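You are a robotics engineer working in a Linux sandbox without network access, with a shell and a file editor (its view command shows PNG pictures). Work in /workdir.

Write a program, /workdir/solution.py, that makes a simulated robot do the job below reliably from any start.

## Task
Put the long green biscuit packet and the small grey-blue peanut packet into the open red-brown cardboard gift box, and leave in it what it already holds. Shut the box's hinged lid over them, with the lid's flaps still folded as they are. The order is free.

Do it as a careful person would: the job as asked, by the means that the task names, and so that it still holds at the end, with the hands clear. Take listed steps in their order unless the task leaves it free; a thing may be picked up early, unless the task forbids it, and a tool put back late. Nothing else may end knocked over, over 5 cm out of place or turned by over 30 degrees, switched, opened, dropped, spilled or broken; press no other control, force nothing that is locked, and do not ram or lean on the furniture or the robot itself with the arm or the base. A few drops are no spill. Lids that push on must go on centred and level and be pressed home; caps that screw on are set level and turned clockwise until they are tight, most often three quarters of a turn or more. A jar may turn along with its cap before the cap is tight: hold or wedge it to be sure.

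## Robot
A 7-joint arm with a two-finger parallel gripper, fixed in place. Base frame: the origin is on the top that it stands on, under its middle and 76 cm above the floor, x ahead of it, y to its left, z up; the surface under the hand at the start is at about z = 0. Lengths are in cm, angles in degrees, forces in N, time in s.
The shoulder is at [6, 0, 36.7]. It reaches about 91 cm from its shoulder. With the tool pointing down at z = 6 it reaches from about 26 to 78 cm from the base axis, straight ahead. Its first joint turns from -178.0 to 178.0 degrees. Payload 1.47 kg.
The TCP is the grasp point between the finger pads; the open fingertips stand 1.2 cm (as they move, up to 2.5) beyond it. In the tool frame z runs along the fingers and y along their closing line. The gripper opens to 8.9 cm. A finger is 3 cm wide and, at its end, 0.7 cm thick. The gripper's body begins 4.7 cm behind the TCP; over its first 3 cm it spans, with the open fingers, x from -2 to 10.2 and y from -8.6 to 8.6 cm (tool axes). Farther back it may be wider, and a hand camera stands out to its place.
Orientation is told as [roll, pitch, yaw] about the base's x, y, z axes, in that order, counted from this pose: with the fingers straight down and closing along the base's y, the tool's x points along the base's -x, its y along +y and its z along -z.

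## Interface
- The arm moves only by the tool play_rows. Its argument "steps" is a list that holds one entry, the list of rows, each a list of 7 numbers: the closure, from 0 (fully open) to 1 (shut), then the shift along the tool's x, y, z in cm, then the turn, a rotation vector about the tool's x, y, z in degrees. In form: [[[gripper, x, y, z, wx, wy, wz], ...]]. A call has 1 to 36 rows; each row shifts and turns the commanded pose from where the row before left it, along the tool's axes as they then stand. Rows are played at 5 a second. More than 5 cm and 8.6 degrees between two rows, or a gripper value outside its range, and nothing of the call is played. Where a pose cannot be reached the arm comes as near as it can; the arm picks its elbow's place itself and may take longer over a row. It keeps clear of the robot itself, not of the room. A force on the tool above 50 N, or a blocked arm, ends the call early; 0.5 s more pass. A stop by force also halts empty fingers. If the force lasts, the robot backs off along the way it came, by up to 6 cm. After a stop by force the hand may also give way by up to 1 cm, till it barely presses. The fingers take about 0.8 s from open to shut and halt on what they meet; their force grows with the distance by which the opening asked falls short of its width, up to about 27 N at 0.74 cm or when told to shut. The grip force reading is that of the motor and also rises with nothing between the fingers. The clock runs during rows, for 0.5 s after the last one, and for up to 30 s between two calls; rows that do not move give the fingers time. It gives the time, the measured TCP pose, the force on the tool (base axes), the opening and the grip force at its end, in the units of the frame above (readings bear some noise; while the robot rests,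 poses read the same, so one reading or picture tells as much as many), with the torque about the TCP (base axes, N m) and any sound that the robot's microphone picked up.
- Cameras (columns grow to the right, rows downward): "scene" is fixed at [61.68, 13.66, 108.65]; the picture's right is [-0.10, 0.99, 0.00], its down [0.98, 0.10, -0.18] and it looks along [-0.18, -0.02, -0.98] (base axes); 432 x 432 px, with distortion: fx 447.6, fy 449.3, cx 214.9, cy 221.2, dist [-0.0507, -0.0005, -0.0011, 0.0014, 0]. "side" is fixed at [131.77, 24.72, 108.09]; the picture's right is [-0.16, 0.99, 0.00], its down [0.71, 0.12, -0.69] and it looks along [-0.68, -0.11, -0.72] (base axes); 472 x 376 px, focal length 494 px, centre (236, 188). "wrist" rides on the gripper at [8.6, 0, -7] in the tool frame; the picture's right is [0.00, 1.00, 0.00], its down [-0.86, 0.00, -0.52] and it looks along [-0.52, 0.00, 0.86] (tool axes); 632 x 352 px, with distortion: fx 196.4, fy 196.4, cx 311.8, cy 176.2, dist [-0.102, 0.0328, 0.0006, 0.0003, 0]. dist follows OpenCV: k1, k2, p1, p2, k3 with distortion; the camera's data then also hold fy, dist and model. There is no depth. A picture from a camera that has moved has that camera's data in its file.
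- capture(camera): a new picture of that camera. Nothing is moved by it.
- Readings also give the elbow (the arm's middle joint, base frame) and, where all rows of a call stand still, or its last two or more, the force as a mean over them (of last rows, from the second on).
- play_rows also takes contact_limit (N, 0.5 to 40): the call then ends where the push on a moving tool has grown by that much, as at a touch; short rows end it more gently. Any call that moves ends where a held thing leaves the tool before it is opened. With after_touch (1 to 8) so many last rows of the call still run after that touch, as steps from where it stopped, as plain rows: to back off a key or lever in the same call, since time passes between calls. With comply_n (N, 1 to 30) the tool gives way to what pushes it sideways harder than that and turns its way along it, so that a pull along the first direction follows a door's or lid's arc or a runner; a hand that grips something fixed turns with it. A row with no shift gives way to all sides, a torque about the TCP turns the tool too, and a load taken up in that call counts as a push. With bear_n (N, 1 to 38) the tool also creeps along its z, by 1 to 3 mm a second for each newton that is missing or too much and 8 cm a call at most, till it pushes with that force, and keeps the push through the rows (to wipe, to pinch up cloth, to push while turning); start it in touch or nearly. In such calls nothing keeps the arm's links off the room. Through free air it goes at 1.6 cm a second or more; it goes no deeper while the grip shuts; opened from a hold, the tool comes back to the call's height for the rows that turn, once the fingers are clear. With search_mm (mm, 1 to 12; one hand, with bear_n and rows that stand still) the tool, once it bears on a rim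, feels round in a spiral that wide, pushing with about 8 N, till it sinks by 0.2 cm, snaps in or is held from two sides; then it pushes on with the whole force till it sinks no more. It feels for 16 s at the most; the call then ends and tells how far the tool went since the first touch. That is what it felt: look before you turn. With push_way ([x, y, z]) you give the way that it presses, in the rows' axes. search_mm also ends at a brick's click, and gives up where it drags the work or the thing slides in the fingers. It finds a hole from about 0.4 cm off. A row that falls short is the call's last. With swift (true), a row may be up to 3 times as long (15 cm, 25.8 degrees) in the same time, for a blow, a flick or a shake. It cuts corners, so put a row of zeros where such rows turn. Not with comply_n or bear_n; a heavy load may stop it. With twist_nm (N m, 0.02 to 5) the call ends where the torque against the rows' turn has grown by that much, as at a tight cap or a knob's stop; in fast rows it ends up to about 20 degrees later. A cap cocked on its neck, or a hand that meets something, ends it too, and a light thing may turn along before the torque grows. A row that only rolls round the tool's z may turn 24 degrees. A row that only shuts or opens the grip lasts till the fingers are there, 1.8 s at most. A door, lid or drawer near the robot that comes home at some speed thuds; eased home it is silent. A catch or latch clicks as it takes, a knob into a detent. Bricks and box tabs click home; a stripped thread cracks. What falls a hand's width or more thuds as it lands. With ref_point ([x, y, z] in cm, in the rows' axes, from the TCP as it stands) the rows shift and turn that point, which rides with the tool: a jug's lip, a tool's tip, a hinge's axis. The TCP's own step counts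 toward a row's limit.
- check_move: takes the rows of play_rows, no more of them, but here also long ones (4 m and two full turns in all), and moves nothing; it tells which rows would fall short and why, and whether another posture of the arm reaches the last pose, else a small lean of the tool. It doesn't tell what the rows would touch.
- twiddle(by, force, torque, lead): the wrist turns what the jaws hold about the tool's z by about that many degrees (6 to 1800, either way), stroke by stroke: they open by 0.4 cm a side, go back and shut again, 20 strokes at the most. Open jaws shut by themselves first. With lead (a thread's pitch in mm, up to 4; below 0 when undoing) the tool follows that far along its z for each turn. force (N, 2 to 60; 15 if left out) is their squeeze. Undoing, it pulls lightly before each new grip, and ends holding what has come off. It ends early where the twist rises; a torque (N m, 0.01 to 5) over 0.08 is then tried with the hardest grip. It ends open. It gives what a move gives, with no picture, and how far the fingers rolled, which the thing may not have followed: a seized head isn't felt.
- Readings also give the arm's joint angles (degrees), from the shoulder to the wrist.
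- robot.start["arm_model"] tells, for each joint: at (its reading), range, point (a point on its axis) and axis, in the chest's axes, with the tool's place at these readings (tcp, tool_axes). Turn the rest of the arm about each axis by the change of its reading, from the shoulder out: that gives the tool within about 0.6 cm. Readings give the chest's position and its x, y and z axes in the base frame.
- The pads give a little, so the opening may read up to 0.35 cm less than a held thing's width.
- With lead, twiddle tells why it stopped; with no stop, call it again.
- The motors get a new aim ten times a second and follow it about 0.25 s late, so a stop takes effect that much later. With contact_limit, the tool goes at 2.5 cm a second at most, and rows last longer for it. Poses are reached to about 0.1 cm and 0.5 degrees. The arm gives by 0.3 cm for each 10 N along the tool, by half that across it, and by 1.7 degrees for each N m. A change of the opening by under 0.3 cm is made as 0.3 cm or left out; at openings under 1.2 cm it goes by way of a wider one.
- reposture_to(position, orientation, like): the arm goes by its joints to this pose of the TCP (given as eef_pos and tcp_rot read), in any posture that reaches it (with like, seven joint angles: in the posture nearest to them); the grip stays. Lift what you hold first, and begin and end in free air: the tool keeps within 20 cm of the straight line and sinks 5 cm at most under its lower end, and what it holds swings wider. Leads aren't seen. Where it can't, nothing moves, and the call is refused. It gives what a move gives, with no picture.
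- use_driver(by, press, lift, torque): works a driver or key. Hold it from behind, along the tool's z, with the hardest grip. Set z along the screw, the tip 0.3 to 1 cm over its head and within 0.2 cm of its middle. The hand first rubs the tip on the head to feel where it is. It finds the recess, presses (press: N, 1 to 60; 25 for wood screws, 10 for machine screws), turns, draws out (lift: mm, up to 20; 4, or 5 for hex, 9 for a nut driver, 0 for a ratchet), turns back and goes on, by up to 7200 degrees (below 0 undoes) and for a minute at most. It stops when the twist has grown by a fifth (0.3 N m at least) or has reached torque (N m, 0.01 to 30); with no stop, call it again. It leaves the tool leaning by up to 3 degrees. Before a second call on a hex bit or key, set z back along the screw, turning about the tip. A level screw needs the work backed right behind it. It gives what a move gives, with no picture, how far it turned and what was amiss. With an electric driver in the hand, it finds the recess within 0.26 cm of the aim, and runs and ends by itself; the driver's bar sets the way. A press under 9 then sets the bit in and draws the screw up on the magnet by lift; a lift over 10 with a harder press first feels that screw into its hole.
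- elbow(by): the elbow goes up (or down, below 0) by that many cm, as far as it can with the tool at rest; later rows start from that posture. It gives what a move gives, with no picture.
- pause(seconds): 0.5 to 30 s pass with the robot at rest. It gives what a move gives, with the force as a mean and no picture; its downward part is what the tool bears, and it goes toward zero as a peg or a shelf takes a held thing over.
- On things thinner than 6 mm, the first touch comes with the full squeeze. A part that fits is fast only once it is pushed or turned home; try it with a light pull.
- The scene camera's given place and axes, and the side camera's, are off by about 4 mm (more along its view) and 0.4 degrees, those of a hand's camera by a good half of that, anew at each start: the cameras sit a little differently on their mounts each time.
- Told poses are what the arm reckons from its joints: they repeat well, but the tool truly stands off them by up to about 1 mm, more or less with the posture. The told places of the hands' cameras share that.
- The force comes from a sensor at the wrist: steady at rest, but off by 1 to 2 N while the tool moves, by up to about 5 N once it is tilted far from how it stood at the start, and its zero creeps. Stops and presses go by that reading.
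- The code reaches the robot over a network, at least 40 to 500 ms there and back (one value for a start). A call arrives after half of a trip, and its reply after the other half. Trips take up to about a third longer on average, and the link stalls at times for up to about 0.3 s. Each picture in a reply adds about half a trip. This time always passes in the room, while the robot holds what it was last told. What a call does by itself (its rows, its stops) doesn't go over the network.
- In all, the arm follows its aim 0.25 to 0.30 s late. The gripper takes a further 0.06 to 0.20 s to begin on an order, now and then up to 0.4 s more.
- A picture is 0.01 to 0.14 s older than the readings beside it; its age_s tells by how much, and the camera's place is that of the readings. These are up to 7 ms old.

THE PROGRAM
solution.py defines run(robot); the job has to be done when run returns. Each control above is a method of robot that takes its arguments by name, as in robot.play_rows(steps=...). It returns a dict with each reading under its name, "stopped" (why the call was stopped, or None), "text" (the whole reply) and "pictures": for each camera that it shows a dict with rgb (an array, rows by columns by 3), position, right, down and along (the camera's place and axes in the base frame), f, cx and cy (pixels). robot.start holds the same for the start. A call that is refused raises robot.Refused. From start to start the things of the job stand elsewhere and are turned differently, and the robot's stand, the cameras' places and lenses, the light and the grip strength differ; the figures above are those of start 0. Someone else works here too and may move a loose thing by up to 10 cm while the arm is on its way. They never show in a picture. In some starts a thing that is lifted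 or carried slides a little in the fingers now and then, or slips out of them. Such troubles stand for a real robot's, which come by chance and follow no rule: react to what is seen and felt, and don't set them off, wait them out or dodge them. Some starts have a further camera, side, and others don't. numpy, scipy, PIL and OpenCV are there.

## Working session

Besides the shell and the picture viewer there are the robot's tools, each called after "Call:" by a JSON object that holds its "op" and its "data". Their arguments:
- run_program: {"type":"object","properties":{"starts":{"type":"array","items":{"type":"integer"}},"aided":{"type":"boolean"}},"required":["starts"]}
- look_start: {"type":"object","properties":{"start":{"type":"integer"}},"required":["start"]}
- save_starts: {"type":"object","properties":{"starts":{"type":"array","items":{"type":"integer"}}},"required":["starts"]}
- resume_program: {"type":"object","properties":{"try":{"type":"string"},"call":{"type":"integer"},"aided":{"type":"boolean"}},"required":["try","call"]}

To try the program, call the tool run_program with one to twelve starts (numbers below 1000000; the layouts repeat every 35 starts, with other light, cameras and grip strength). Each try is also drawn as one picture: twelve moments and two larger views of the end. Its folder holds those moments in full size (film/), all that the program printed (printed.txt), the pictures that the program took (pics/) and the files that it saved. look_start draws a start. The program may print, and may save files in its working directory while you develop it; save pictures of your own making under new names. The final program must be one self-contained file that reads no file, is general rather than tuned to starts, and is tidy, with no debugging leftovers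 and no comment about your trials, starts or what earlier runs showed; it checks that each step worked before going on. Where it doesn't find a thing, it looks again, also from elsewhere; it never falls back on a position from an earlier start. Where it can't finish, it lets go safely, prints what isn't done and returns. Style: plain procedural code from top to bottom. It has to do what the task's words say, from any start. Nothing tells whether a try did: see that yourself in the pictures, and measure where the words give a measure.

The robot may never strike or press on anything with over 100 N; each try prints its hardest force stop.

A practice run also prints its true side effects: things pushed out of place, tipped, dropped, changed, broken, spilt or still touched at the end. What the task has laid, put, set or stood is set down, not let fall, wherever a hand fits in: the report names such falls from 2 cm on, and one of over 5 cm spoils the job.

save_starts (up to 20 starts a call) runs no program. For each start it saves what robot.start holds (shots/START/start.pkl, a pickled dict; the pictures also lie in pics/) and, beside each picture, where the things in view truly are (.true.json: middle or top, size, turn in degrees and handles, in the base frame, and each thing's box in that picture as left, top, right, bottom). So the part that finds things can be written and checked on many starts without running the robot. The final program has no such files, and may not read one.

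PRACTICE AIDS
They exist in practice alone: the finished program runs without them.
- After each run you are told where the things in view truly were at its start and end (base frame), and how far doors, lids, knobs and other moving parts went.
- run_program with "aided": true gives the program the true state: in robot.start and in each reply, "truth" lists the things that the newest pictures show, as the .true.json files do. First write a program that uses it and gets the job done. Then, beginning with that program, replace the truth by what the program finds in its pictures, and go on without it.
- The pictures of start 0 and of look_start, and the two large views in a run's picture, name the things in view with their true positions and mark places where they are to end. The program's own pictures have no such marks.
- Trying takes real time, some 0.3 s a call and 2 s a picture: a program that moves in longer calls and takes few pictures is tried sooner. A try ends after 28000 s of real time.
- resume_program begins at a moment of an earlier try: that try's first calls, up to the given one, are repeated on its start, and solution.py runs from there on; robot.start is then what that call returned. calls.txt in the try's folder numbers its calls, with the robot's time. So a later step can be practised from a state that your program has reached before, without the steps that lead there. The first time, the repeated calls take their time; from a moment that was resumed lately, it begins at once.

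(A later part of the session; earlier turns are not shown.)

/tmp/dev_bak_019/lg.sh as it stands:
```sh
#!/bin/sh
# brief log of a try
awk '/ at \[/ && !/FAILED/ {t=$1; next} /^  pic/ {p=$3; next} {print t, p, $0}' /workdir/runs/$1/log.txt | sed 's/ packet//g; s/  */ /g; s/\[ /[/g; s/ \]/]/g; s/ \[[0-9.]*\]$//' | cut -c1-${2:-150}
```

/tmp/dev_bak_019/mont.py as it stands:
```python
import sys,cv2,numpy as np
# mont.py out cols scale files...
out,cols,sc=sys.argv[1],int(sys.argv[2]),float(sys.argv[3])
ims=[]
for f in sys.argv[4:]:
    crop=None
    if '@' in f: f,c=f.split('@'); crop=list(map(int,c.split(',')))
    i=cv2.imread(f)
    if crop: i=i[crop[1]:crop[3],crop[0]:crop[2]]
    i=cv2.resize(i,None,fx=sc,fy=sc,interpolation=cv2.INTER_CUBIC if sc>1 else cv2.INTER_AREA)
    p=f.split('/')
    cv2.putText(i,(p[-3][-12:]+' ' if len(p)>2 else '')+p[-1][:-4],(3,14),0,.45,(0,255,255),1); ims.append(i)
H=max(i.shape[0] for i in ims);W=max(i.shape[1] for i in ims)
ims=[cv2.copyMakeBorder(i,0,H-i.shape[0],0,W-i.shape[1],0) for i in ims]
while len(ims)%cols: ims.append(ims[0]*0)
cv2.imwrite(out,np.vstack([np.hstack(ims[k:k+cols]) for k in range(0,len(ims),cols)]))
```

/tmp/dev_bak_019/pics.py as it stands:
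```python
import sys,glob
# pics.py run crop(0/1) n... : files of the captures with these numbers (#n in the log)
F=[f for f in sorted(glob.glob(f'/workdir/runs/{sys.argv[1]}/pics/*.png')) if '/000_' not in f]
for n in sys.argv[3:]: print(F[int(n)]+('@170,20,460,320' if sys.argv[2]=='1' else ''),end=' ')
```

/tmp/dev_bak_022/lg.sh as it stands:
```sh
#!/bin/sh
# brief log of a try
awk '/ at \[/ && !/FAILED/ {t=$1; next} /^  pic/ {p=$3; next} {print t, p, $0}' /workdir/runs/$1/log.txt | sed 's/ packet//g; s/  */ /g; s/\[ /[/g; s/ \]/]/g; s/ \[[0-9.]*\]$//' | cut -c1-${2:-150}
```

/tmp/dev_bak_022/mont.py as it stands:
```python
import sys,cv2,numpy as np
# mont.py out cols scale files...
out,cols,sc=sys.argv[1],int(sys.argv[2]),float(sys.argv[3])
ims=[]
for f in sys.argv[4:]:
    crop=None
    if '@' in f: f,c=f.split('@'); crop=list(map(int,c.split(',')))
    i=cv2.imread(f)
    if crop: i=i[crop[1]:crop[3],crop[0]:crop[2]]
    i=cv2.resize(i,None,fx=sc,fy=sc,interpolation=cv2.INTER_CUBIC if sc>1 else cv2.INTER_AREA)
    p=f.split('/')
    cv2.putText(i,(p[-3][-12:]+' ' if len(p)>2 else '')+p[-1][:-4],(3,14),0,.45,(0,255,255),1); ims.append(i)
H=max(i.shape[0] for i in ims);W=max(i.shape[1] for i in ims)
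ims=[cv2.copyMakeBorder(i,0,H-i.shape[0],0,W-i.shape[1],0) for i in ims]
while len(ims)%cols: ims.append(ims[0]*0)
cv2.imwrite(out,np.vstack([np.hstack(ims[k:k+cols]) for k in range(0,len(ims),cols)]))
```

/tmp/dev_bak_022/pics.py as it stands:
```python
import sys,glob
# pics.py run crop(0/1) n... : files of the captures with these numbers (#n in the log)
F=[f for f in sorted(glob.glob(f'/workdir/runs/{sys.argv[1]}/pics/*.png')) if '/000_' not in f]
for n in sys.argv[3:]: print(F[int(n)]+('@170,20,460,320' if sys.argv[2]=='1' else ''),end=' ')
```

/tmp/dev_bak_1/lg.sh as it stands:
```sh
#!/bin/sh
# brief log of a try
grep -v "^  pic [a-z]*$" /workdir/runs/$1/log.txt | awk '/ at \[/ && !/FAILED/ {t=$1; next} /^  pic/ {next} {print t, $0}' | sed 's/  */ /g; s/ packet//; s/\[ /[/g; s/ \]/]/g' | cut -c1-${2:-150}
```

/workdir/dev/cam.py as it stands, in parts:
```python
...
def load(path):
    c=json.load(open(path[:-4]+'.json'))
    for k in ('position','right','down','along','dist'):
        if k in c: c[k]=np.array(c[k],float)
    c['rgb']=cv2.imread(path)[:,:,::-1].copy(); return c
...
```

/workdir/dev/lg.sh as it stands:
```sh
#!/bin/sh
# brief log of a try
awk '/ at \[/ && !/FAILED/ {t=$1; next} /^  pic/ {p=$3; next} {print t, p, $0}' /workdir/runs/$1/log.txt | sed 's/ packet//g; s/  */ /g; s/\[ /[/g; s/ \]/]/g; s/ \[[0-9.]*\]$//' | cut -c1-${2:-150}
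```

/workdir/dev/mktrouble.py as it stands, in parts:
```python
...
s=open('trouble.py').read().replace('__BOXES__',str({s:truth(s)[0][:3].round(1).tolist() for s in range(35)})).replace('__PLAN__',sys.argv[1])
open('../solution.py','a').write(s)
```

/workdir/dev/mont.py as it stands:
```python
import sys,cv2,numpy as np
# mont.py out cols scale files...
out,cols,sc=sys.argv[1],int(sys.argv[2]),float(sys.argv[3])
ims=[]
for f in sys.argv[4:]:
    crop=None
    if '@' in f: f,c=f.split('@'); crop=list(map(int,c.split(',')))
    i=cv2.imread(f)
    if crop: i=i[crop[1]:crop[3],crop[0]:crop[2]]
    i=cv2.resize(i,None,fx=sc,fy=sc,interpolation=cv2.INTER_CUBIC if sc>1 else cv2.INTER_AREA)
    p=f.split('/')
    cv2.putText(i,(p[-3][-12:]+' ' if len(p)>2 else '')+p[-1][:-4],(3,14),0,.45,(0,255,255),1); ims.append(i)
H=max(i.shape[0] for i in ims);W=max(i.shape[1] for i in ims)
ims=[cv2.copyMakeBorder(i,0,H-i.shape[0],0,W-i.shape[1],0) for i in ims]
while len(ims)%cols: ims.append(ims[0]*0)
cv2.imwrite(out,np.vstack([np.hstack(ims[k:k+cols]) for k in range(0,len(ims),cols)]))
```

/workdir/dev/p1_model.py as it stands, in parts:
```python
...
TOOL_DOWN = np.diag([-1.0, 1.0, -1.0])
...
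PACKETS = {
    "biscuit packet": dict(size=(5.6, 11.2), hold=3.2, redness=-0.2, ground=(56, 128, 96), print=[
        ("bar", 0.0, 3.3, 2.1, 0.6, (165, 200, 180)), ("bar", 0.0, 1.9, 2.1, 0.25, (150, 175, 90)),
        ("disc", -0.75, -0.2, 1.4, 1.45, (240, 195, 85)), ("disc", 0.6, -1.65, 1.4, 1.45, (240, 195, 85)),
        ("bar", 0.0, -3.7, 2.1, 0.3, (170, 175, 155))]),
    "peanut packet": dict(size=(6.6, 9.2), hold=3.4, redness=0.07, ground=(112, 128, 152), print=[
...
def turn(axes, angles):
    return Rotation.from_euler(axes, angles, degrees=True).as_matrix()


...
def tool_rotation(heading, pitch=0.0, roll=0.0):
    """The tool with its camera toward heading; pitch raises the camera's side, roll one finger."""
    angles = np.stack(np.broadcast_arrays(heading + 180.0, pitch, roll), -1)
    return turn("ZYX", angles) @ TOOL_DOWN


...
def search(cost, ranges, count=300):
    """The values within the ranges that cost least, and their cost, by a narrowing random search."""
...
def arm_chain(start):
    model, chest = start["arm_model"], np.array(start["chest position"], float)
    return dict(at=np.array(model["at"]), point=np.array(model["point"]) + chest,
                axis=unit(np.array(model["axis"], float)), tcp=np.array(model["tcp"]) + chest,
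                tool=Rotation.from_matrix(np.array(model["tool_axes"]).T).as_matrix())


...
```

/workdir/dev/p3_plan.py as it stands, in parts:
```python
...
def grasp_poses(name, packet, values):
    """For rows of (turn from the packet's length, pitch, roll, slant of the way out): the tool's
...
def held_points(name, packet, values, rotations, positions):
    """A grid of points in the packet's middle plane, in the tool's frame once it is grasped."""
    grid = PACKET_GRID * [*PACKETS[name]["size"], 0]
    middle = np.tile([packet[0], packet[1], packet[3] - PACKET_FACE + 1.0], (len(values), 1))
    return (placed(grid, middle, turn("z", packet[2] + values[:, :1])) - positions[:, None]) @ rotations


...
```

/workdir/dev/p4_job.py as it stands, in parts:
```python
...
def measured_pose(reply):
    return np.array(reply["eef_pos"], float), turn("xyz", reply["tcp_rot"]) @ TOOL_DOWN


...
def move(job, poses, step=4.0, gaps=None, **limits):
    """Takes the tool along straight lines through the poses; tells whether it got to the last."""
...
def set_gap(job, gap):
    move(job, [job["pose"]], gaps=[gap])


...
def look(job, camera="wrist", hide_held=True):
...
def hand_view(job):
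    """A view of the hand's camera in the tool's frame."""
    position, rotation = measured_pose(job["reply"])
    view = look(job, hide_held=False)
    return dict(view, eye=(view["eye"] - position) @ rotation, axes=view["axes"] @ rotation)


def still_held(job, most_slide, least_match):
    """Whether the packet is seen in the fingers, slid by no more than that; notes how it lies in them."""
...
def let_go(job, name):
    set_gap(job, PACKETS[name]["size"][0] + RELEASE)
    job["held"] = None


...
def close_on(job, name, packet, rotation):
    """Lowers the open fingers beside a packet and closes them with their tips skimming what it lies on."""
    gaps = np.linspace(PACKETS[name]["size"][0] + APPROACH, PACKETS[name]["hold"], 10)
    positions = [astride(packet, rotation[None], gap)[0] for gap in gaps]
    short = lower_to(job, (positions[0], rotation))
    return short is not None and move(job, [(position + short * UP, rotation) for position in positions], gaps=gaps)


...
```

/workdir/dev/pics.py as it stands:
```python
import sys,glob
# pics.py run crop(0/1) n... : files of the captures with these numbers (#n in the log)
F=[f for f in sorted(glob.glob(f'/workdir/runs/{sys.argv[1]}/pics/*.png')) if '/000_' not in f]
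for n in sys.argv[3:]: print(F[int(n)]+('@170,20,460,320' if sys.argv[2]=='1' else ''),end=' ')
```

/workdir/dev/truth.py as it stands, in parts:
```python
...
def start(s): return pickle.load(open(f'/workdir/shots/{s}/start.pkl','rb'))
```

View /workdir/runs/023_start233/film.png

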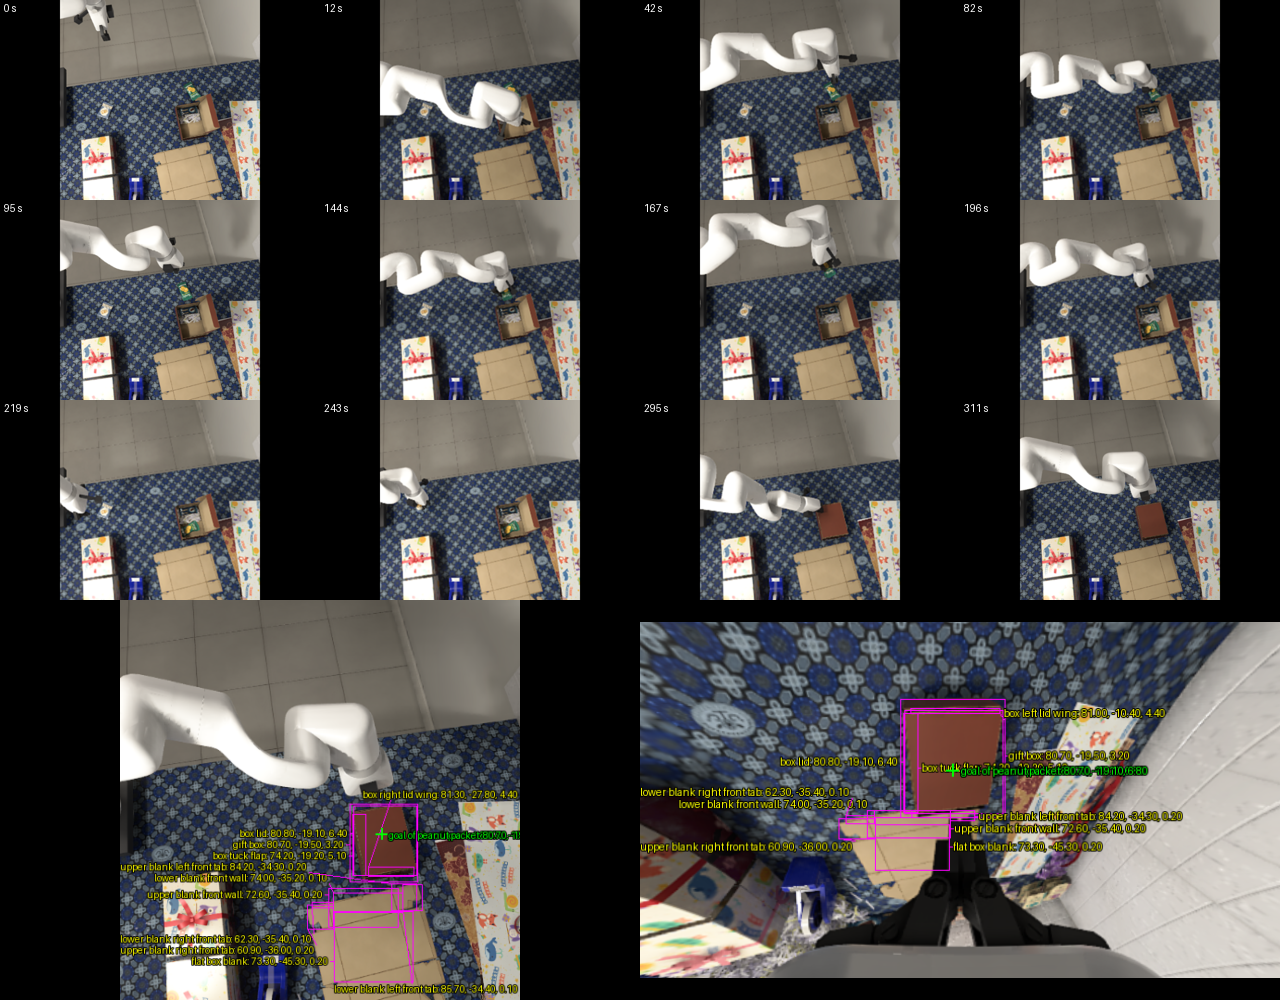

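```bash
cd /workdir/dev; python3 mont.py /tmp/m.png 3 1.6 $(python3 pics.py 023_start233 1 19 20 21 22 24 25); grep -h "^held" ../runs/023*/log.txt | awk '{print}' | tr -d '[]' | awk '{printf "%s %s %s s%s q%s | ", $2,$3,$4,$6,$8; if (NR%6==0) print ""}'
```

```text
-0.07 0.01 0.15 s-0.0 q0.97 | -0.08 -0.05 0.09 s-0.1 q0.87 | 0.06 0.04 -0.05 s-0.1 q0.97 | -0.16 -0.09 0.69 s0.4 q0.93 | 0.21 0.11 0.13 s-0.3 q0.92 | -0.02 -0.03 0.04 s-0.1 q0.97 | 
-0.08 -0.07 0.18 s0.4 q0.95 | -0.29 -0.2 0.42 s0.6 q0.89 | -0.13 0.03 0.07 s0.1 q0.98 | -0.03 -0.03 0.02 s0.1 q0.98 | -0.03 0.12 -0.01 s0.1 q0.90 | -0.11 -0. 0.07 s0.1 q0.96 | 
0.09 -0.03 0.11 s0.1 q0.95 | -0.27 -0.28 0.31 s0.8 q0.74 | 0.01 0.1 -0.02 s-0.1 q0.86 | -0.35 0.09 1.02 s0.1 q0.86 | -0.36 0.05 0.68 s0.2 q0.89 | 0.24 0.02 0.1 s-0.9 q0.94 | 
-0.17 -0.07 0.17 s0.3 q0.91 | -0.03 0.03 0.05 s-0.1 q0.97 | -0.02 0.03 0.08 s0.1 q0.97 | -0.19 0.15 0.25 s0.2 q0.88 | 0.01 0.03 0.03 s-0.1 q0.97 | 0.03 -0.01 0.01 s-0.0 q0.97 | 
0.01 -0.06 0.09 s-0.0 q0.90 | -0.04 0.06 0. s0.1 q0.93 | 0.02 0. 0.13 s0.3 q0.97 | -0.07 -0.09 0.11 s-0.2 q0.91 | -0. 0.01 0.01 s-0.1 q0.98 | 0.1 0.04 -0.07 s-0.0 q0.97 | 
0.17 0.04 -0.2 s-0.2 q0.70 | -0.08 0.02 0.13 s-0.0 q0.92 | 0.07 -0.02 0.04 s0.1 q0.98 | -0.22 -0.1 0.18 s0.2 q0.89 | -0.01 -0.06 -0.09 s0.0 q0.97 | -0. 0.04 0.12 s-0.1 q0.95 | 
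0.16 -0.12 0.23 s0.0 q0.79 | 0.03 -0. 0.02 s-0.2 q0.96 | 0.01 0.02 0.06 s0.0 q0.99 | -0.01 -0.02 -0.01 s-0.1 q0.94 | 0.16 -0.04 -0.14 s-0.4 q0.94 | 0.01 0.04 0.02 s-0.2 q0.96 | 
0.16 -0.04 -0.11 s-0.2 q0.80 | -0.24 0.05 0.21 s0.2 q0.89 | 0.02 0.01 0.11 s0.4 q0.95 | -0.03 0.1 0.03 s0.1 q0.87 | -0.12 0.05 0.04 s-0.0 q0.96 | 0.12 -0.04 -0.06 s-0.2 q0.98 | 
-0.1 0.05 -0.05 s0.2 q0.93 | -0.06 0.04 0.04 s0.1 q0.96 | -0.07 0.01 0.12 s0.2 q0.97 | -0.03 0.01 0.14 s1.1 q0.88 | -0.22 0.05 0.22 s1.5 q0.93 | 0.71 -0.21 1.08 s-3.8 q0.15 | 
-0.06 0.03 0.05 s0.0 q0.95 | -0.15 0.03 0.26 s0.1 q0.67 | -0.02 0.02 -0.01 s0.0 q0.86 | 0.03 0.01 0.23 s0.1 q0.97 | 0.03 -0.11 0.03 s0.5 q0.97 | -0.01 0.03 -0.02 s-0.1 q0.98 | 
-0.06 -0.07 0.39 s0.0 q0.93 | -0.14 0. 0.18 s0.0 q0.97 | -0.14 -0.02 0.06 s0.0 q0.93 | -0.15 0.02 0.16 s0.4 q0.97 | -0.04 -0.02 0.09 s-0.3 q0.95 | -0.07 -0.04 0.17 s-0.0 q0.92 | 
-0.07 -0.03 0.06 s0.2 q0.97 | 0.14 -0.05 -0.01 s-0.7 q0.79 | 0.13 0.01 0.04 s-0.6 q0.94 | 0.06 0.03 0.02 s-0.5 q0.95 | -0.16 -0.11 0.16 s0.6 q0.78 | 0.05 -0.04 -0.01 s-0.2 q0.97 | 
0.09 -0.01 -0.05 s-0.1 q0.98 | -0.23 0.16 0.22 s0.2 q0.91 | -0.04 -0.03 0. s0.1 q0.93 | 
```

View /tmp/m.png

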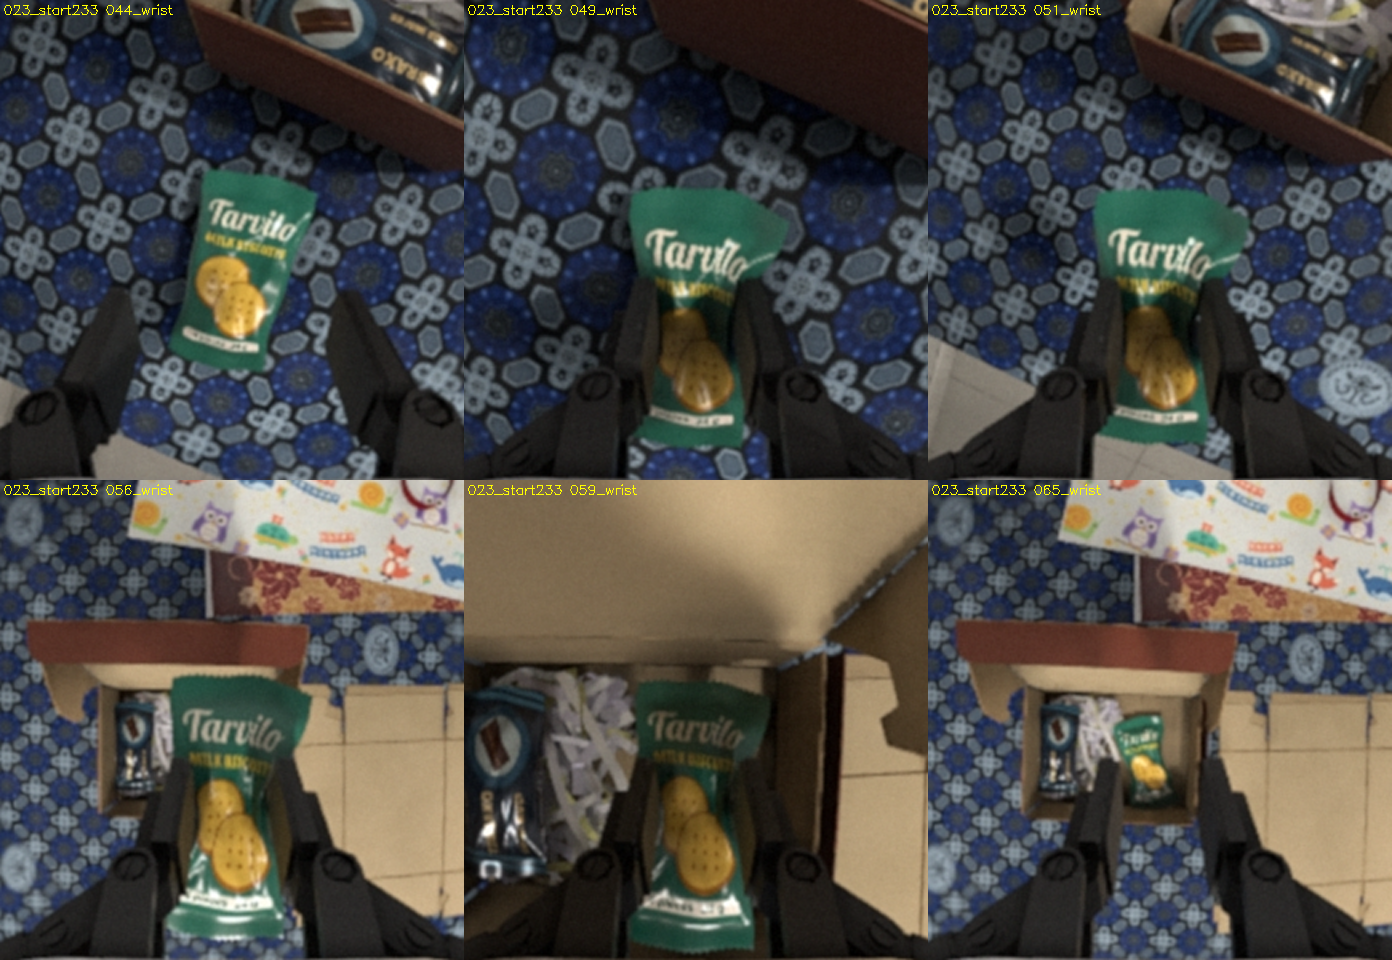

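```bash
cd /workdir; grep -h "^fit_lid" runs/023*/log.txt | grep "<32>" | sed 's/.*->//' | tr '\n' ' '
```

```text
 ([ 38.05 -71.57 327.75   0.  ] 0.95) [3.2]  ([47.52 31.47 60.    4.  ] 0.91) [3.4]  ([ 45.77 -13.17  75.65   4.  ] 0.93) [3.4]  ([ 58.62  30.18 296.75   4.  ] 0.92) [4.5]  ([48.5  21.83 37.1   0.  ] 0.96) [3.0]  ([ 32.43 -63.08 228.     4.  ] 0.88) [4.3]  ([  9.4  -40.75 162.     4.  ] 0.93) [4.2]  ([58.64 36.12 32.6   0.  ] 0.95) [3.1]  ([ 80.82 -19.25 270.75   0.  ] 0.93) [4.0]  ([46.78 30.5  51.15  4.  ] 0.93) [3.1]  ([ 84.47 -17.55 172.75   4.  ] 0.88) [3.8]  ([ 52.75  19.7  254.     4.  ] 0.90) [4.1] 
```

```bash
cd /workdir/dev; cat t18.py; for r in ../runs/019* ../runs/020* ../runs/021* ../runs/023*; do python3 - $r <<'E'
import sys,re
L=open(sys.argv[1]+'/log.txt').read().split('\n')
cur=None;hs=[]
for l in L:
    if l.startswith('plan_transfer'): cur=(l.split()[1][1:2],[float(x) for x in re.search(r'-> \(\[([^\]]*)\]',l).group(1).split()][:3]);hs=[]
    if l.startswith('held'):
        v=[float(x) for x in re.findall(r'-?\d+\.\d*',l)];hs.append(v)
    if l.startswith('lay_in_box') and hs:
        z=sum(h[2] for h in hs[:3]);s=sum(h[3] for h in hs[:3])
        if abs(s)>0.7 or z>0.75: print(sys.argv[1][-3:],cur,'z %.2f swing %.1f'%(z,s),[(h[2],h[3]) for h in hs])
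E
done
```

```text
# slides in the fingers per pick
import re,glob,sys
for f in sorted(glob.glob('/workdir/runs/*/log.txt')):
    if f.split('/')[3][:3]<sys.argv[1]: continue
    drag={}; cur=None; out=[]
    for l in open(f):
        if l.startswith('plan_transfer'):
            nm=l[15:19]; v=re.findall(r'\[(.*?)\]',l)[1].split(); cur=[nm,drag.get(nm,0),float(v[1]),float(v[2]),[]]; out.append(cur)
        a=re.match(r'\s+([\d.]+) at \[.*?, .*?, (.*?)\] (\[.*?\]) gap ([\d.]+)',l)
        if a and float(a[2])<4.6 and float(a[4])<.5: drag[nm]=drag.get(nm,0)+1
        if l.startswith('held'): x=[float(t) for t in re.findall(r'\[(.*?)\]',l)[0].split()]; cur[4].append('(%.1f %.1f q%s)'%(x[0],x[2],l.split()[-1]))
    for o in out:
        if o[4] and (o[1] or len(sys.argv)>2): print(f.split('/')[3],o[0],'drags',o[1],'pitch %.0f roll %.0f'%tuple(o[2:4]),*o[4])
141 ('p', [-0.92, -11.95, 0.15]) z 0.24 swing -1.2 [(-0.01, 0.2), (0.32, -1.1), (-0.07, -0.3), (0.13, -0.2), (-0.0, 0.1)]
143 ('p', [-1.34, -10.03, 0.35]) z 1.18 swing 0.8 [(0.97, 0.9), (0.16, 0.2), (0.05, -0.3)]
147 ('b', [182.3, -10.95, 1.6]) z 0.66 swing 1.1 [(0.19, 0.3), (0.37, 0.7), (0.1, 0.1)]
147 ('p', [180.36, -6.72, 0.49]) z 0.56 swing 1.4 [(0.08, 0.2), (0.42, 1.1), (0.06, 0.1), (-0.03, 0.1)]
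149 ('b', [182.43, -18.94, 1.94]) z 0.21 swing 0.9 [(0.19, 0.1), (0.24, 0.9), (-0.22, -0.1)]
150 ('b', [-0.04, -4.07, 5.03]) z 0.62 swing 0.9 [(0.06, -0.0), (0.53, 0.9), (0.03, 0.0), (0.0, 0.3)]
160 ('p', [-0.64, -3.42, -0.48]) z 1.19 swing 0.7 [(0.81, 0.6), (0.46, 0.0), (-0.08, 0.1)]
161 ('b', [-0.5, -14.34, -1.42]) z 0.50 swing 1.0 [(0.32, 1.1), (0.09, 0.0), (0.09, -0.1)]
165 ('p', [-1.19, -11.96, 0.29]) z -0.12 swing -0.8 [(0.05, 0.1), (-0.13, -0.3), (-0.04, -0.6)]
166 ('b', [-3.39, -10.63, -0.44]) z 0.44 swing -0.9 [(-0.05, -0.1), (0.29, -0.6), (0.2, -0.2)]
167 ('p', [182.06, -5.93, -0.69]) z 0.65 swing -0.8 [(0.5, -0.2), (0.1, -0.3), (0.05, -0.3)]
213 ('p', [0.38, -14.77, 0.68]) z 0.86 swing 0.0 [(0.69, 0.4), (0.13, -0.3), (0.04, -0.1)]
217 ('b', [181.21, -8.78, 1.78]) z 0.67 swing 1.1 [(0.18, 0.4), (0.42, 0.6), (0.07, 0.1)]
219 ('b', [181.42, -18.51, 2.46]) z 0.40 swing 0.8 [(0.11, 0.1), (0.31, 0.8), (-0.02, -0.1)]
219 ('p', [-0.08, -6.18, 0.69]) z 1.80 swing -0.6 [(1.02, 0.1), (0.68, 0.2), (0.1, -0.9), (0.17, 0.3), (0.05, -0.1)]
233 ('b', [11.04, 19.73, -3.97]) z 0.48 swing 2.8 [(0.12, 0.2), (0.14, 1.1), (0.22, 1.5), (1.08, -3.8)]
236 ('p', [0.64, -6.8, 1.62]) z 0.09 swing -1.1 [(0.06, 0.2), (-0.01, -0.7), (0.04, -0.6)]
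```

```bash
cd /workdir; sed -n 40,54p runs/023_start233/calls.txt | cut -c1-150; grep -n "hold=" runs/01[2-9]*/solution.py | awk -F: '{print substr($1,6,3), $3,$4}' | cut -c1-70 | sort -u; cd dev; ./lg.sh 023_start219 170 | tail -24 | head -16; sed -n 66,84p ../runs/023_start219/calls.txt | cut -c1-100
```

```text
40 155.8 s play_rows
41 156.1 s capture
42 158.9 s play_rows
43 166.8 s check_move
44 171.1 s play_rows
45 171.5 s capture
46 172.2 s capture
47 175.5 s play_rows
48 175.8 s capture
49 185.2 s play_rows
50 185.5 s check_move
51 188.3 s play_rows
52 188.6 s capture
53 189.4 s check_move
54 193.7 s play_rows
012     "biscuit packet"  dict(size=(5.6, 11.2), hold=3.6, redness=-0.
012     "peanut packet"  dict(size=(6.6, 9.2), hold=4.1, redness=0.07,
013     "biscuit packet"  dict(size=(5.6, 11.2), hold=3.2, redness=-0.
013     "peanut packet"  dict(size=(6.6, 9.2), hold=3.4, redness=0.07,
014     "biscuit packet"  dict(size=(5.6, 11.2), hold=3.2, redness=-0.
014     "peanut packet"  dict(size=(6.6, 9.2), hold=3.4, redness=0.07,
015     "biscuit packet"  dict(size=(5.6, 11.2), hold=3.2, redness=-0.
015     "peanut packet"  dict(size=(6.6, 9.2), hold=3.4, redness=0.07,
016     "biscuit packet"  dict(size=(5.6, 11.2), hold=3.2, redness=-0.
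016     "peanut packet"  dict(size=(6.6, 9.2), hold=3.4, redness=0.07,
017     "biscuit packet"  dict(size=(5.6, 11.2), hold=3.2, redness=-0.
017     "peanut packet"  dict(size=(6.6, 9.2), hold=3.4, redness=0.07,
018     "biscuit packet"  dict(size=(5.6, 11.2), hold=3.2, redness=-0.
018     "peanut packet"  dict(size=(6.6, 9.2), hold=3.4, redness=0.07,
019     "biscuit packet"  dict(size=(5.6, 11.2), hold=3.2, redness=-0.
019     "peanut packet"  dict(size=(6.6, 9.2), hold=3.4, redness=0.07,
144.8 #30 box_moved () -> False
147.1 #31 fit_packet (peanut [28.7 -2.65 332. 1.3] 3.00) -> ([28.8 -2.85 330. 1.3] 0.85)
147.1 #31 lies_at (peanut [28.7 -2.65 332. 1.3]) -> True
157.7 #33 held [-0.35 0.09 1.02] swing 0.1 q 0.86
160.1 #33 plan_place (peanut <15>) -> ([2.35 -0.79 3.36 0.1 -0.21 -9.02] 1.54)
160.1 #33 in_reach () -> True
168.7 #34 held [-0.36 0.05 0.68] swing 0.2 q 0.89
168.7 #35 fit_box 1 ([46.08 -12.95 78.65 100.] 0.26) before 24/49 after 31
168.7 #35 box_moved () -> False
171.8 #36 held [0.24 0.02 0.1] swing -0.9 q 0.94
171.8 #36 plan_place (peanut <15>) -> ([3.34 0.84 3.16 -87.85 -13. -0.5] 1.40)
179.5 #36 in_reach () -> True
183.6 #37 held [-0.17 -0.07 0.17] swing 0.3 q 0.91
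183.6 #38 fit_box 1 ([46.07 -13.25 75.25 100.] 0.27) before 29/43 after 32
183.6 #38 box_moved () -> False
186.5 #39 held [-0.03 0.03 0.05] swing -0.1 q 0.97
66 144.9 s capture
67 147.1 s play_rows
68 147.2 s capture
69 151.8 s play_rows
70 155.6 s play_rows
71 155.6 s capture
72 157.7 s play_rows
73 157.8 s capture
74 160.1 s play_rows
75 166.3 s check_move
76 168.7 s play_rows
77 168.8 s capture
78 169.1 s capture
79 171.8 s play_rows
80 171.8 s capture
81 179.5 s play_rows
82 179.6 s check_move
83 183.6 s play_rows
84 183.7 s capture
```

```bash
cd /workdir/dev; sed -n 33,39p ../runs/023_start233/calls.txt; grep -A3 "#19" ../runs/023_start233/log.txt | head -3 | cut -c1-150;  grep -B2 "#19" ../runs/023_start233/log.txt | cut -c1-150; grep -B1 -A8 "#31" ../runs/023_start219/log.txt | cut -c1-170; ./lg.sh 023_start219 170 | grep plan_transfer; python3 mont.py /tmp/m.png 3 1.4 $(python3 pics.py 023_start219 1 31 32 33 34 36 39)
```

```text
33 135.6 s reposture_to
34 136.0 s capture
35 138.8 s play_rows
36 139.2 s capture
37 143.9 s play_rows
38 152.8 s play_rows
39 153.2 s capture
  pic wrist #19
fit_packet (biscuit packet [ 81.35  -0.4  192.     1.3 ] 3.00) -> ([ 81.15  -0.2  190.     1.3 ] 0.85) [0.2]
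lies_at (biscuit packet [ 81.35  -0.4  192.     1.3 ]) -> True [0.3]
box_moved () -> False [0.2]
    138.8 at [80.82, 0.09, 8.13] [-4.0, 19.8, 113.1] gap 7.28 F [0.0, 0.1, 0.2] J [10, 72, -12, 49, -9, 50, 78] 
  pic wrist #19
    147.1 at [28.71, -2.55, 7.81] [0.7, -6.2, -118.2] gap 8.33 F [0.0, 0.4, -0.1] J [-16, 0, 4, 173, -37, 10, -36] 
  pic wrist #31
fit_packet (peanut packet [ 28.7   -2.65 332.     1.3 ] 3.00) -> ([ 28.8   -2.85 330.     1.3 ] 0.85) [0.2]
lies_at (peanut packet [ 28.7   -2.65 332.     1.3 ]) -> True [0.3]
    151.8 at [28.62, -2.85, 1.91] [0.8, -6.2, -118.2] gap 8.33 F [0.1, 0.5, 0.2] J [-7, 24, -11, 157, -99, 2, 19] 
    155.6 at [28.67, -2.75, 2.88] [0.8, -6.2, -118.1] gap 3.36 F [0.0, 0.4, 1.3] J [-6, 20, -12, 161, -88, 2, 9] 
  pic wrist #32
    157.7 at [28.76, -2.48, 11.18] [0.8, -6.2, -118.1] gap 3.36 F [0.2, 0.3, 0.0] J [-8, -13, 4, 175, -15, 20, -52] 
  pic wrist #33
held [-0.35  0.09  1.02] swing 0.1 q 0.86
36.8 #11 plan_transfer (biscuit [80.35 9.1 224. 1.3]) -> ([181.42 -18.51 2.46 0.33 3.6 -0.04 2.62 -89.38 -18.34 -1.6] 1.72)
99.1 #23 plan_transfer (peanut [22.3 -7.15 336. 1.3]) -> ([-7.99 -17.03 -2.48 0.2 2.98 0.53 3.27 -82.21 -17.81 -1.33] 3.00)
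136.9 #29 plan_transfer (peanut [28.7 -2.65 332. 1.3]) -> ([-0.08 -6.18 0.69 0.3 3.17 0.75 3.47 -91.11 -14.94 0.72] 2.24)
```

View /tmp/m.png

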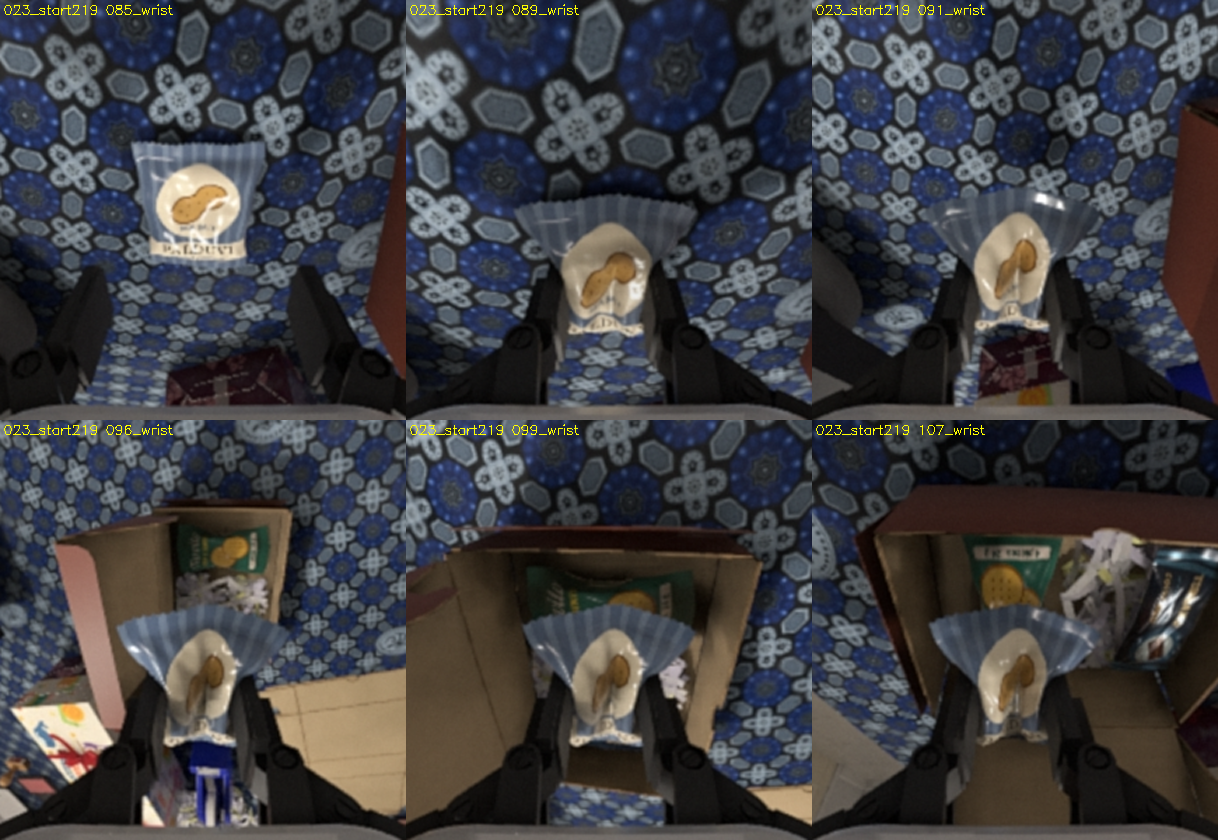

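```bash
cd /workdir/dev; cat > exp_creep.py <<'E'
from lib import *
import pickle
d=pickle.load(open('../shots/23/start.pkl','rb')); arm=arm_chain(d)
src=''.join(open(f).read() for f in ('p1_model.py','p2_vision.py','p3_plan.py','p4_job.py'))
src+=f'''
ARM={ {k:v.tolist() for k,v in arm.items()} }
def run(robot):
    np.set_printoptions(precision=2,suppress=True)
    name="biscuit packet"; PACKETS[name]["hold"]={sys.argv[1]}
    r=robot.pause(seconds=0.5)
    job=dict(robot=robot,arm={{k:np.array(v) for k,v in ARM.items()}},reply=r,pose=measured_pose(r),gap=7.3,mount=np.array([-0.1,0.34,0,0,0.25,-0.06]),held=None)
    packet=np.array([81.35,-0.4,192.,1.3]); values=np.array([[11.04,19.73,-3.97,0.41]])
    (rotation,),(position,),(way,)=grasp_poses(name,packet,values)
    path=[(position+s*way,rotation) for s in (0,.2,.33,1)]
    print(close_on(job,name,packet,rotation))
    job["last view"]=hand_view(job); job["held"]=h0=held_points(name,packet,values,rotation[None],job["pose"][0][None])[0]
    def rep():
        ok=still_held(job,3,.4); h=job["held"]; print(job["reply"]["time_s"],ok,h[7]-h0[7],"swing %.1f"%(h[9]-h[5]-h0[9]+h0[5])[2], job["reply"]["finger_gap"]); return ok
    move(job,path[2:3],1.5); rep()
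    move(job,[(path[2][0]+[-6,0,2],tool_rotation(packet[2]+101,28.4,2.2))],1.0)
    for k in range(7):
        if not rep(): break
        if k=={sys.argv[2]}: set_gap(job,job["gap"]-{sys.argv[3]})
        job["reply"]=robot.pause(seconds=5)
    move(job,path[2:0:-1]); move(job,path[:1],.5,contact_limit=4.0); let_go(job,name); move(job,path[1:3]); look(job)
'''
open('../solution.py','w').write(src)
E
python3 exp_creep.py 3.2 99 0
```

```text
(no output)
```

Call:
{"op": "resume_program", "data": {"try": "023_start233", "call": 36}}

```text
start 233: the program ran to its end; ended at 212 s after 26 calls; force stops 0; side effects: none; picture: runs/024_start233/film.png
truly, at the start (base frame, cm): biscuit packet middle [85.4, -1.1, 1.0], turned -159.0 degrees; gift box middle [80.7, -19.5, 3.2], turned -89.0 degrees; peanut packet middle [33.8, -4.8, 1.0], turned 151.0 degrees; box lid middle [88.8, -19.0, 13.0], turned to -10.0 degrees (shut 90.0, open -90.0)
truly, at the end (base frame, cm): biscuit packet middle [81.4, -0.1, 0.8]; gift box middle [80.7, -19.5, 3.2], turned -89.0 degrees; peanut packet middle [33.8, -4.8, 1.0], turned 151.0 degrees; box lid middle [88.8, -19.0, 13.0], turned to -10.0 degrees (shut 90.0, open -90.0); box left lid wing middle [86.6, -10.3, 13.0], turned to 88.0 degrees (shut 90.0, open 0.0); wafer bar middle [80.6, -12.8, 2.5], turned -89.0 degrees; handful of shredded paper middle [80.6, -15.1, 0.9], turned -89.0 degrees; box tuck flap middle [88.6, -19.0, 19.7], turned to 102.0 degrees (shut 90.0, open 0.0); box right lid wing middle [86.9, -27.7, 13.0], turned to 88.0 degrees (shut 90.0, open 0.0); upper blank left front tab middle [84.2, -34.3, 0.2], turned to 0.0 degrees (shut 90.0, open 0.0); lower blank left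 front tab middle [85.7, -34.4, 0.1], turned to 0.0 degrees (shut 90.0, open 0.0); lower blank front wall middle [74.0, -35.2, 0.1], turned to 0.0 degrees (shut 90.0, open 0.0); upper blank front wall middle [72.6, -35.4, 0.2], turned to 0.0 degrees (shut 90.0, open 0.0); lower blank right front tab middle [62.3, -35.4, 0.1], turned to -0.0 degrees (shut 90.0, open 0.0); upper blank right front tab middle [60.9, -36.0, 0.2], turned to -0.0 degrees (shut 90.0, open 0.0)
truly, parts that move: box lid turns from 90 (shut) to -90 (open) degrees: -10 at the start, -10 to -10 on the way, -10 at the end; box tuck flap turns from 90 (shut) to 0 (open) degrees: 102 at the start, 102 to 102 on the way, 102 at the end; box right lid wing turns from 90 (shut) to 0 (open) degrees: 88 at the start, 88 to 88 on the way, 88 at the end; box left lid wing turns from 90 (shut) to 0 (open) degrees: 88 at the start, 88 to 88 on the way, 88 at the end; lower blank front wall turns from 90 (shut) to 0 (open) degrees: 0 at the start, 0 to 0 on the way, 0 at the end; upper blank front wall turns from 90 (shut) to 0 (open) degrees: 0 at the start, 0 to 0 on the way, 0 at the end; upper blank left front tab turns from 90 (shut) to 0 (open) degrees: 0 at the start, 0 to 0 on the way, 0 at the end; lower blank left front tab turns from 90 (shut) to 0 (open) degrees: 0 at the start, 0 to 0 on the way, 0 at the end
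True
152.3 True [-0.03  0.01  0.1 ] swing 0.1 3.04
155.5 True [-0.05  0.01  0.2 ] swing 0.3 3.04
162.2 True [-0.04  0.01  0.18] swing 0.3 3.04
168.9 True [-0.03  0.01  0.17] swing 0.3 3.04
175.6 True [-0.02  0.    0.18] swing 0.5 3.04
182.2 True [-0.03  0.01  0.19] swing 0.5 3.04
188.9 True [-0.04  0.    0.2 ] swing 0.5 3.04
195.7 True [-0.05 -0.    0.22] swing 0.5 3.04
```

```bash
cd /workdir/dev; python3 exp_creep.py 2.4 99 0
```

```text
(no output)
```

Call:
{"op": "resume_program", "data": {"try": "023_start233", "call": 36}}

```text
start 233: the program ran to its end; ended at 212 s after 26 calls; force stops 0; side effects: none; picture: runs/025_start233/film.png
truly, at the start (base frame, cm): biscuit packet middle [85.4, -1.1, 1.0], turned -159.0 degrees; gift box middle [80.7, -19.5, 3.2], turned -89.0 degrees; peanut packet middle [33.8, -4.8, 1.0], turned 151.0 degrees; box lid middle [88.8, -19.0, 13.0], turned to -10.0 degrees (shut 90.0, open -90.0)
truly, at the end (base frame, cm): biscuit packet middle [81.9, 0.2, 0.9]; gift box middle [80.7, -19.5, 3.2], turned -89.0 degrees; peanut packet middle [33.8, -4.8, 1.0], turned 151.0 degrees; box lid middle [88.8, -19.0, 13.0], turned to -10.0 degrees (shut 90.0, open -90.0); box left lid wing middle [86.6, -10.3, 13.0], turned to 88.0 degrees (shut 90.0, open 0.0); wafer bar middle [80.6, -12.8, 2.5], turned -89.0 degrees; handful of shredded paper middle [80.6, -15.1, 0.9], turned -89.0 degrees; box tuck flap middle [88.6, -19.0, 19.7], turned to 102.0 degrees (shut 90.0, open 0.0); box right lid wing middle [86.9, -27.7, 13.0], turned to 88.0 degrees (shut 90.0, open 0.0); upper blank left front tab middle [84.2, -34.3, 0.2], turned to 0.0 degrees (shut 90.0, open 0.0); lower blank left front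 tab middle [85.7, -34.4, 0.1], turned to 0.0 degrees (shut 90.0, open 0.0); lower blank front wall middle [74.0, -35.2, 0.1], turned to 0.0 degrees (shut 90.0, open 0.0); upper blank front wall middle [72.6, -35.4, 0.2], turned to 0.0 degrees (shut 90.0, open 0.0); lower blank right front tab middle [62.3, -35.4, 0.1], turned to -0.0 degrees (shut 90.0, open 0.0); upper blank right front tab middle [60.9, -36.0, 0.2], turned to -0.0 degrees (shut 90.0, open 0.0)
truly, parts that move: box lid turns from 90 (shut) to -90 (open) degrees: -10 at the start, -10 to -10 on the way, -10 at the end; box left lid wing turns from 90 (shut) to 0 (open) degrees: 88 at the start, 88 to 88 on the way, 88 at the end; box tuck flap turns from 90 (shut) to 0 (open) degrees: 102 at the start, 102 to 102 on the way, 102 at the end; box right lid wing turns from 90 (shut) to 0 (open) degrees: 88 at the start, 88 to 88 on the way, 88 at the end; upper blank left front tab turns from 90 (shut) to 0 (open) degrees: 0 at the start, 0 to 0 on the way, 0 at the end; lower blank left front tab turns from 90 (shut) to 0 (open) degrees: 0 at the start, 0 to 0 on the way, 0 at the end; lower blank front wall turns from 90 (shut) to 0 (open) degrees: 0 at the start, 0 to 0 on the way, 0 at the end; upper blank front wall turns from 90 (shut) to 0 (open) degrees: 0 at the start, 0 to 0 on the way, 0 at the end
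True
152.7 True [-0.03 -0.05  0.09] swing 0.1 2.41
156.0 True [-0.08 -0.04  0.16] swing 0.0 2.41
162.7 True [-0.06 -0.04  0.14] swing -0.0 2.41
169.2 True [-0.06 -0.04  0.13] swing 0.1 2.41
175.9 True [-0.06 -0.05  0.15] swing -0.0 2.41
182.4 True [-0.08 -0.04  0.15] swing -0.1 2.41
189.1 True [-0.07 -0.04  0.16] swing -0.1 2.41
195.7 True [-0.06 -0.04  0.14] swing -0.1 2.41
```

```bash
cd /workdir/dev; python3 - <<'E'
s=open('exp_creep.py').read()
a=s.index('    move(job,[(path[2][0]+[-6'); b=s.index("    move(job,path[2:0:-1])")
s=s[:a]+'''    S={sys.argv[2]}
    move(job,path[3:],min(S,3.0)); rep()
    R=turn("xyz",[2.1,28.5,-176.9])@TOOL_DOWN; top=(np.array([66.,-22.9,28.]),R); low=(np.array([66.,-22.9,9.]),R)
    for k in range(3):
        move(job,[top],S)
        if not rep(): break
        move(job,[low],min(S,2.5))
        if not rep(): break
        move(job,[top],S)
        if not rep(): break
        move(job,path[3:],S)
        if not rep(): break
    move(job,path[3:],S)
'''+s[b:]
open('exp_creep.py','w').write(s)
E
python3 exp_creep.py 3.2 4.0
```

```text
(no output)
```

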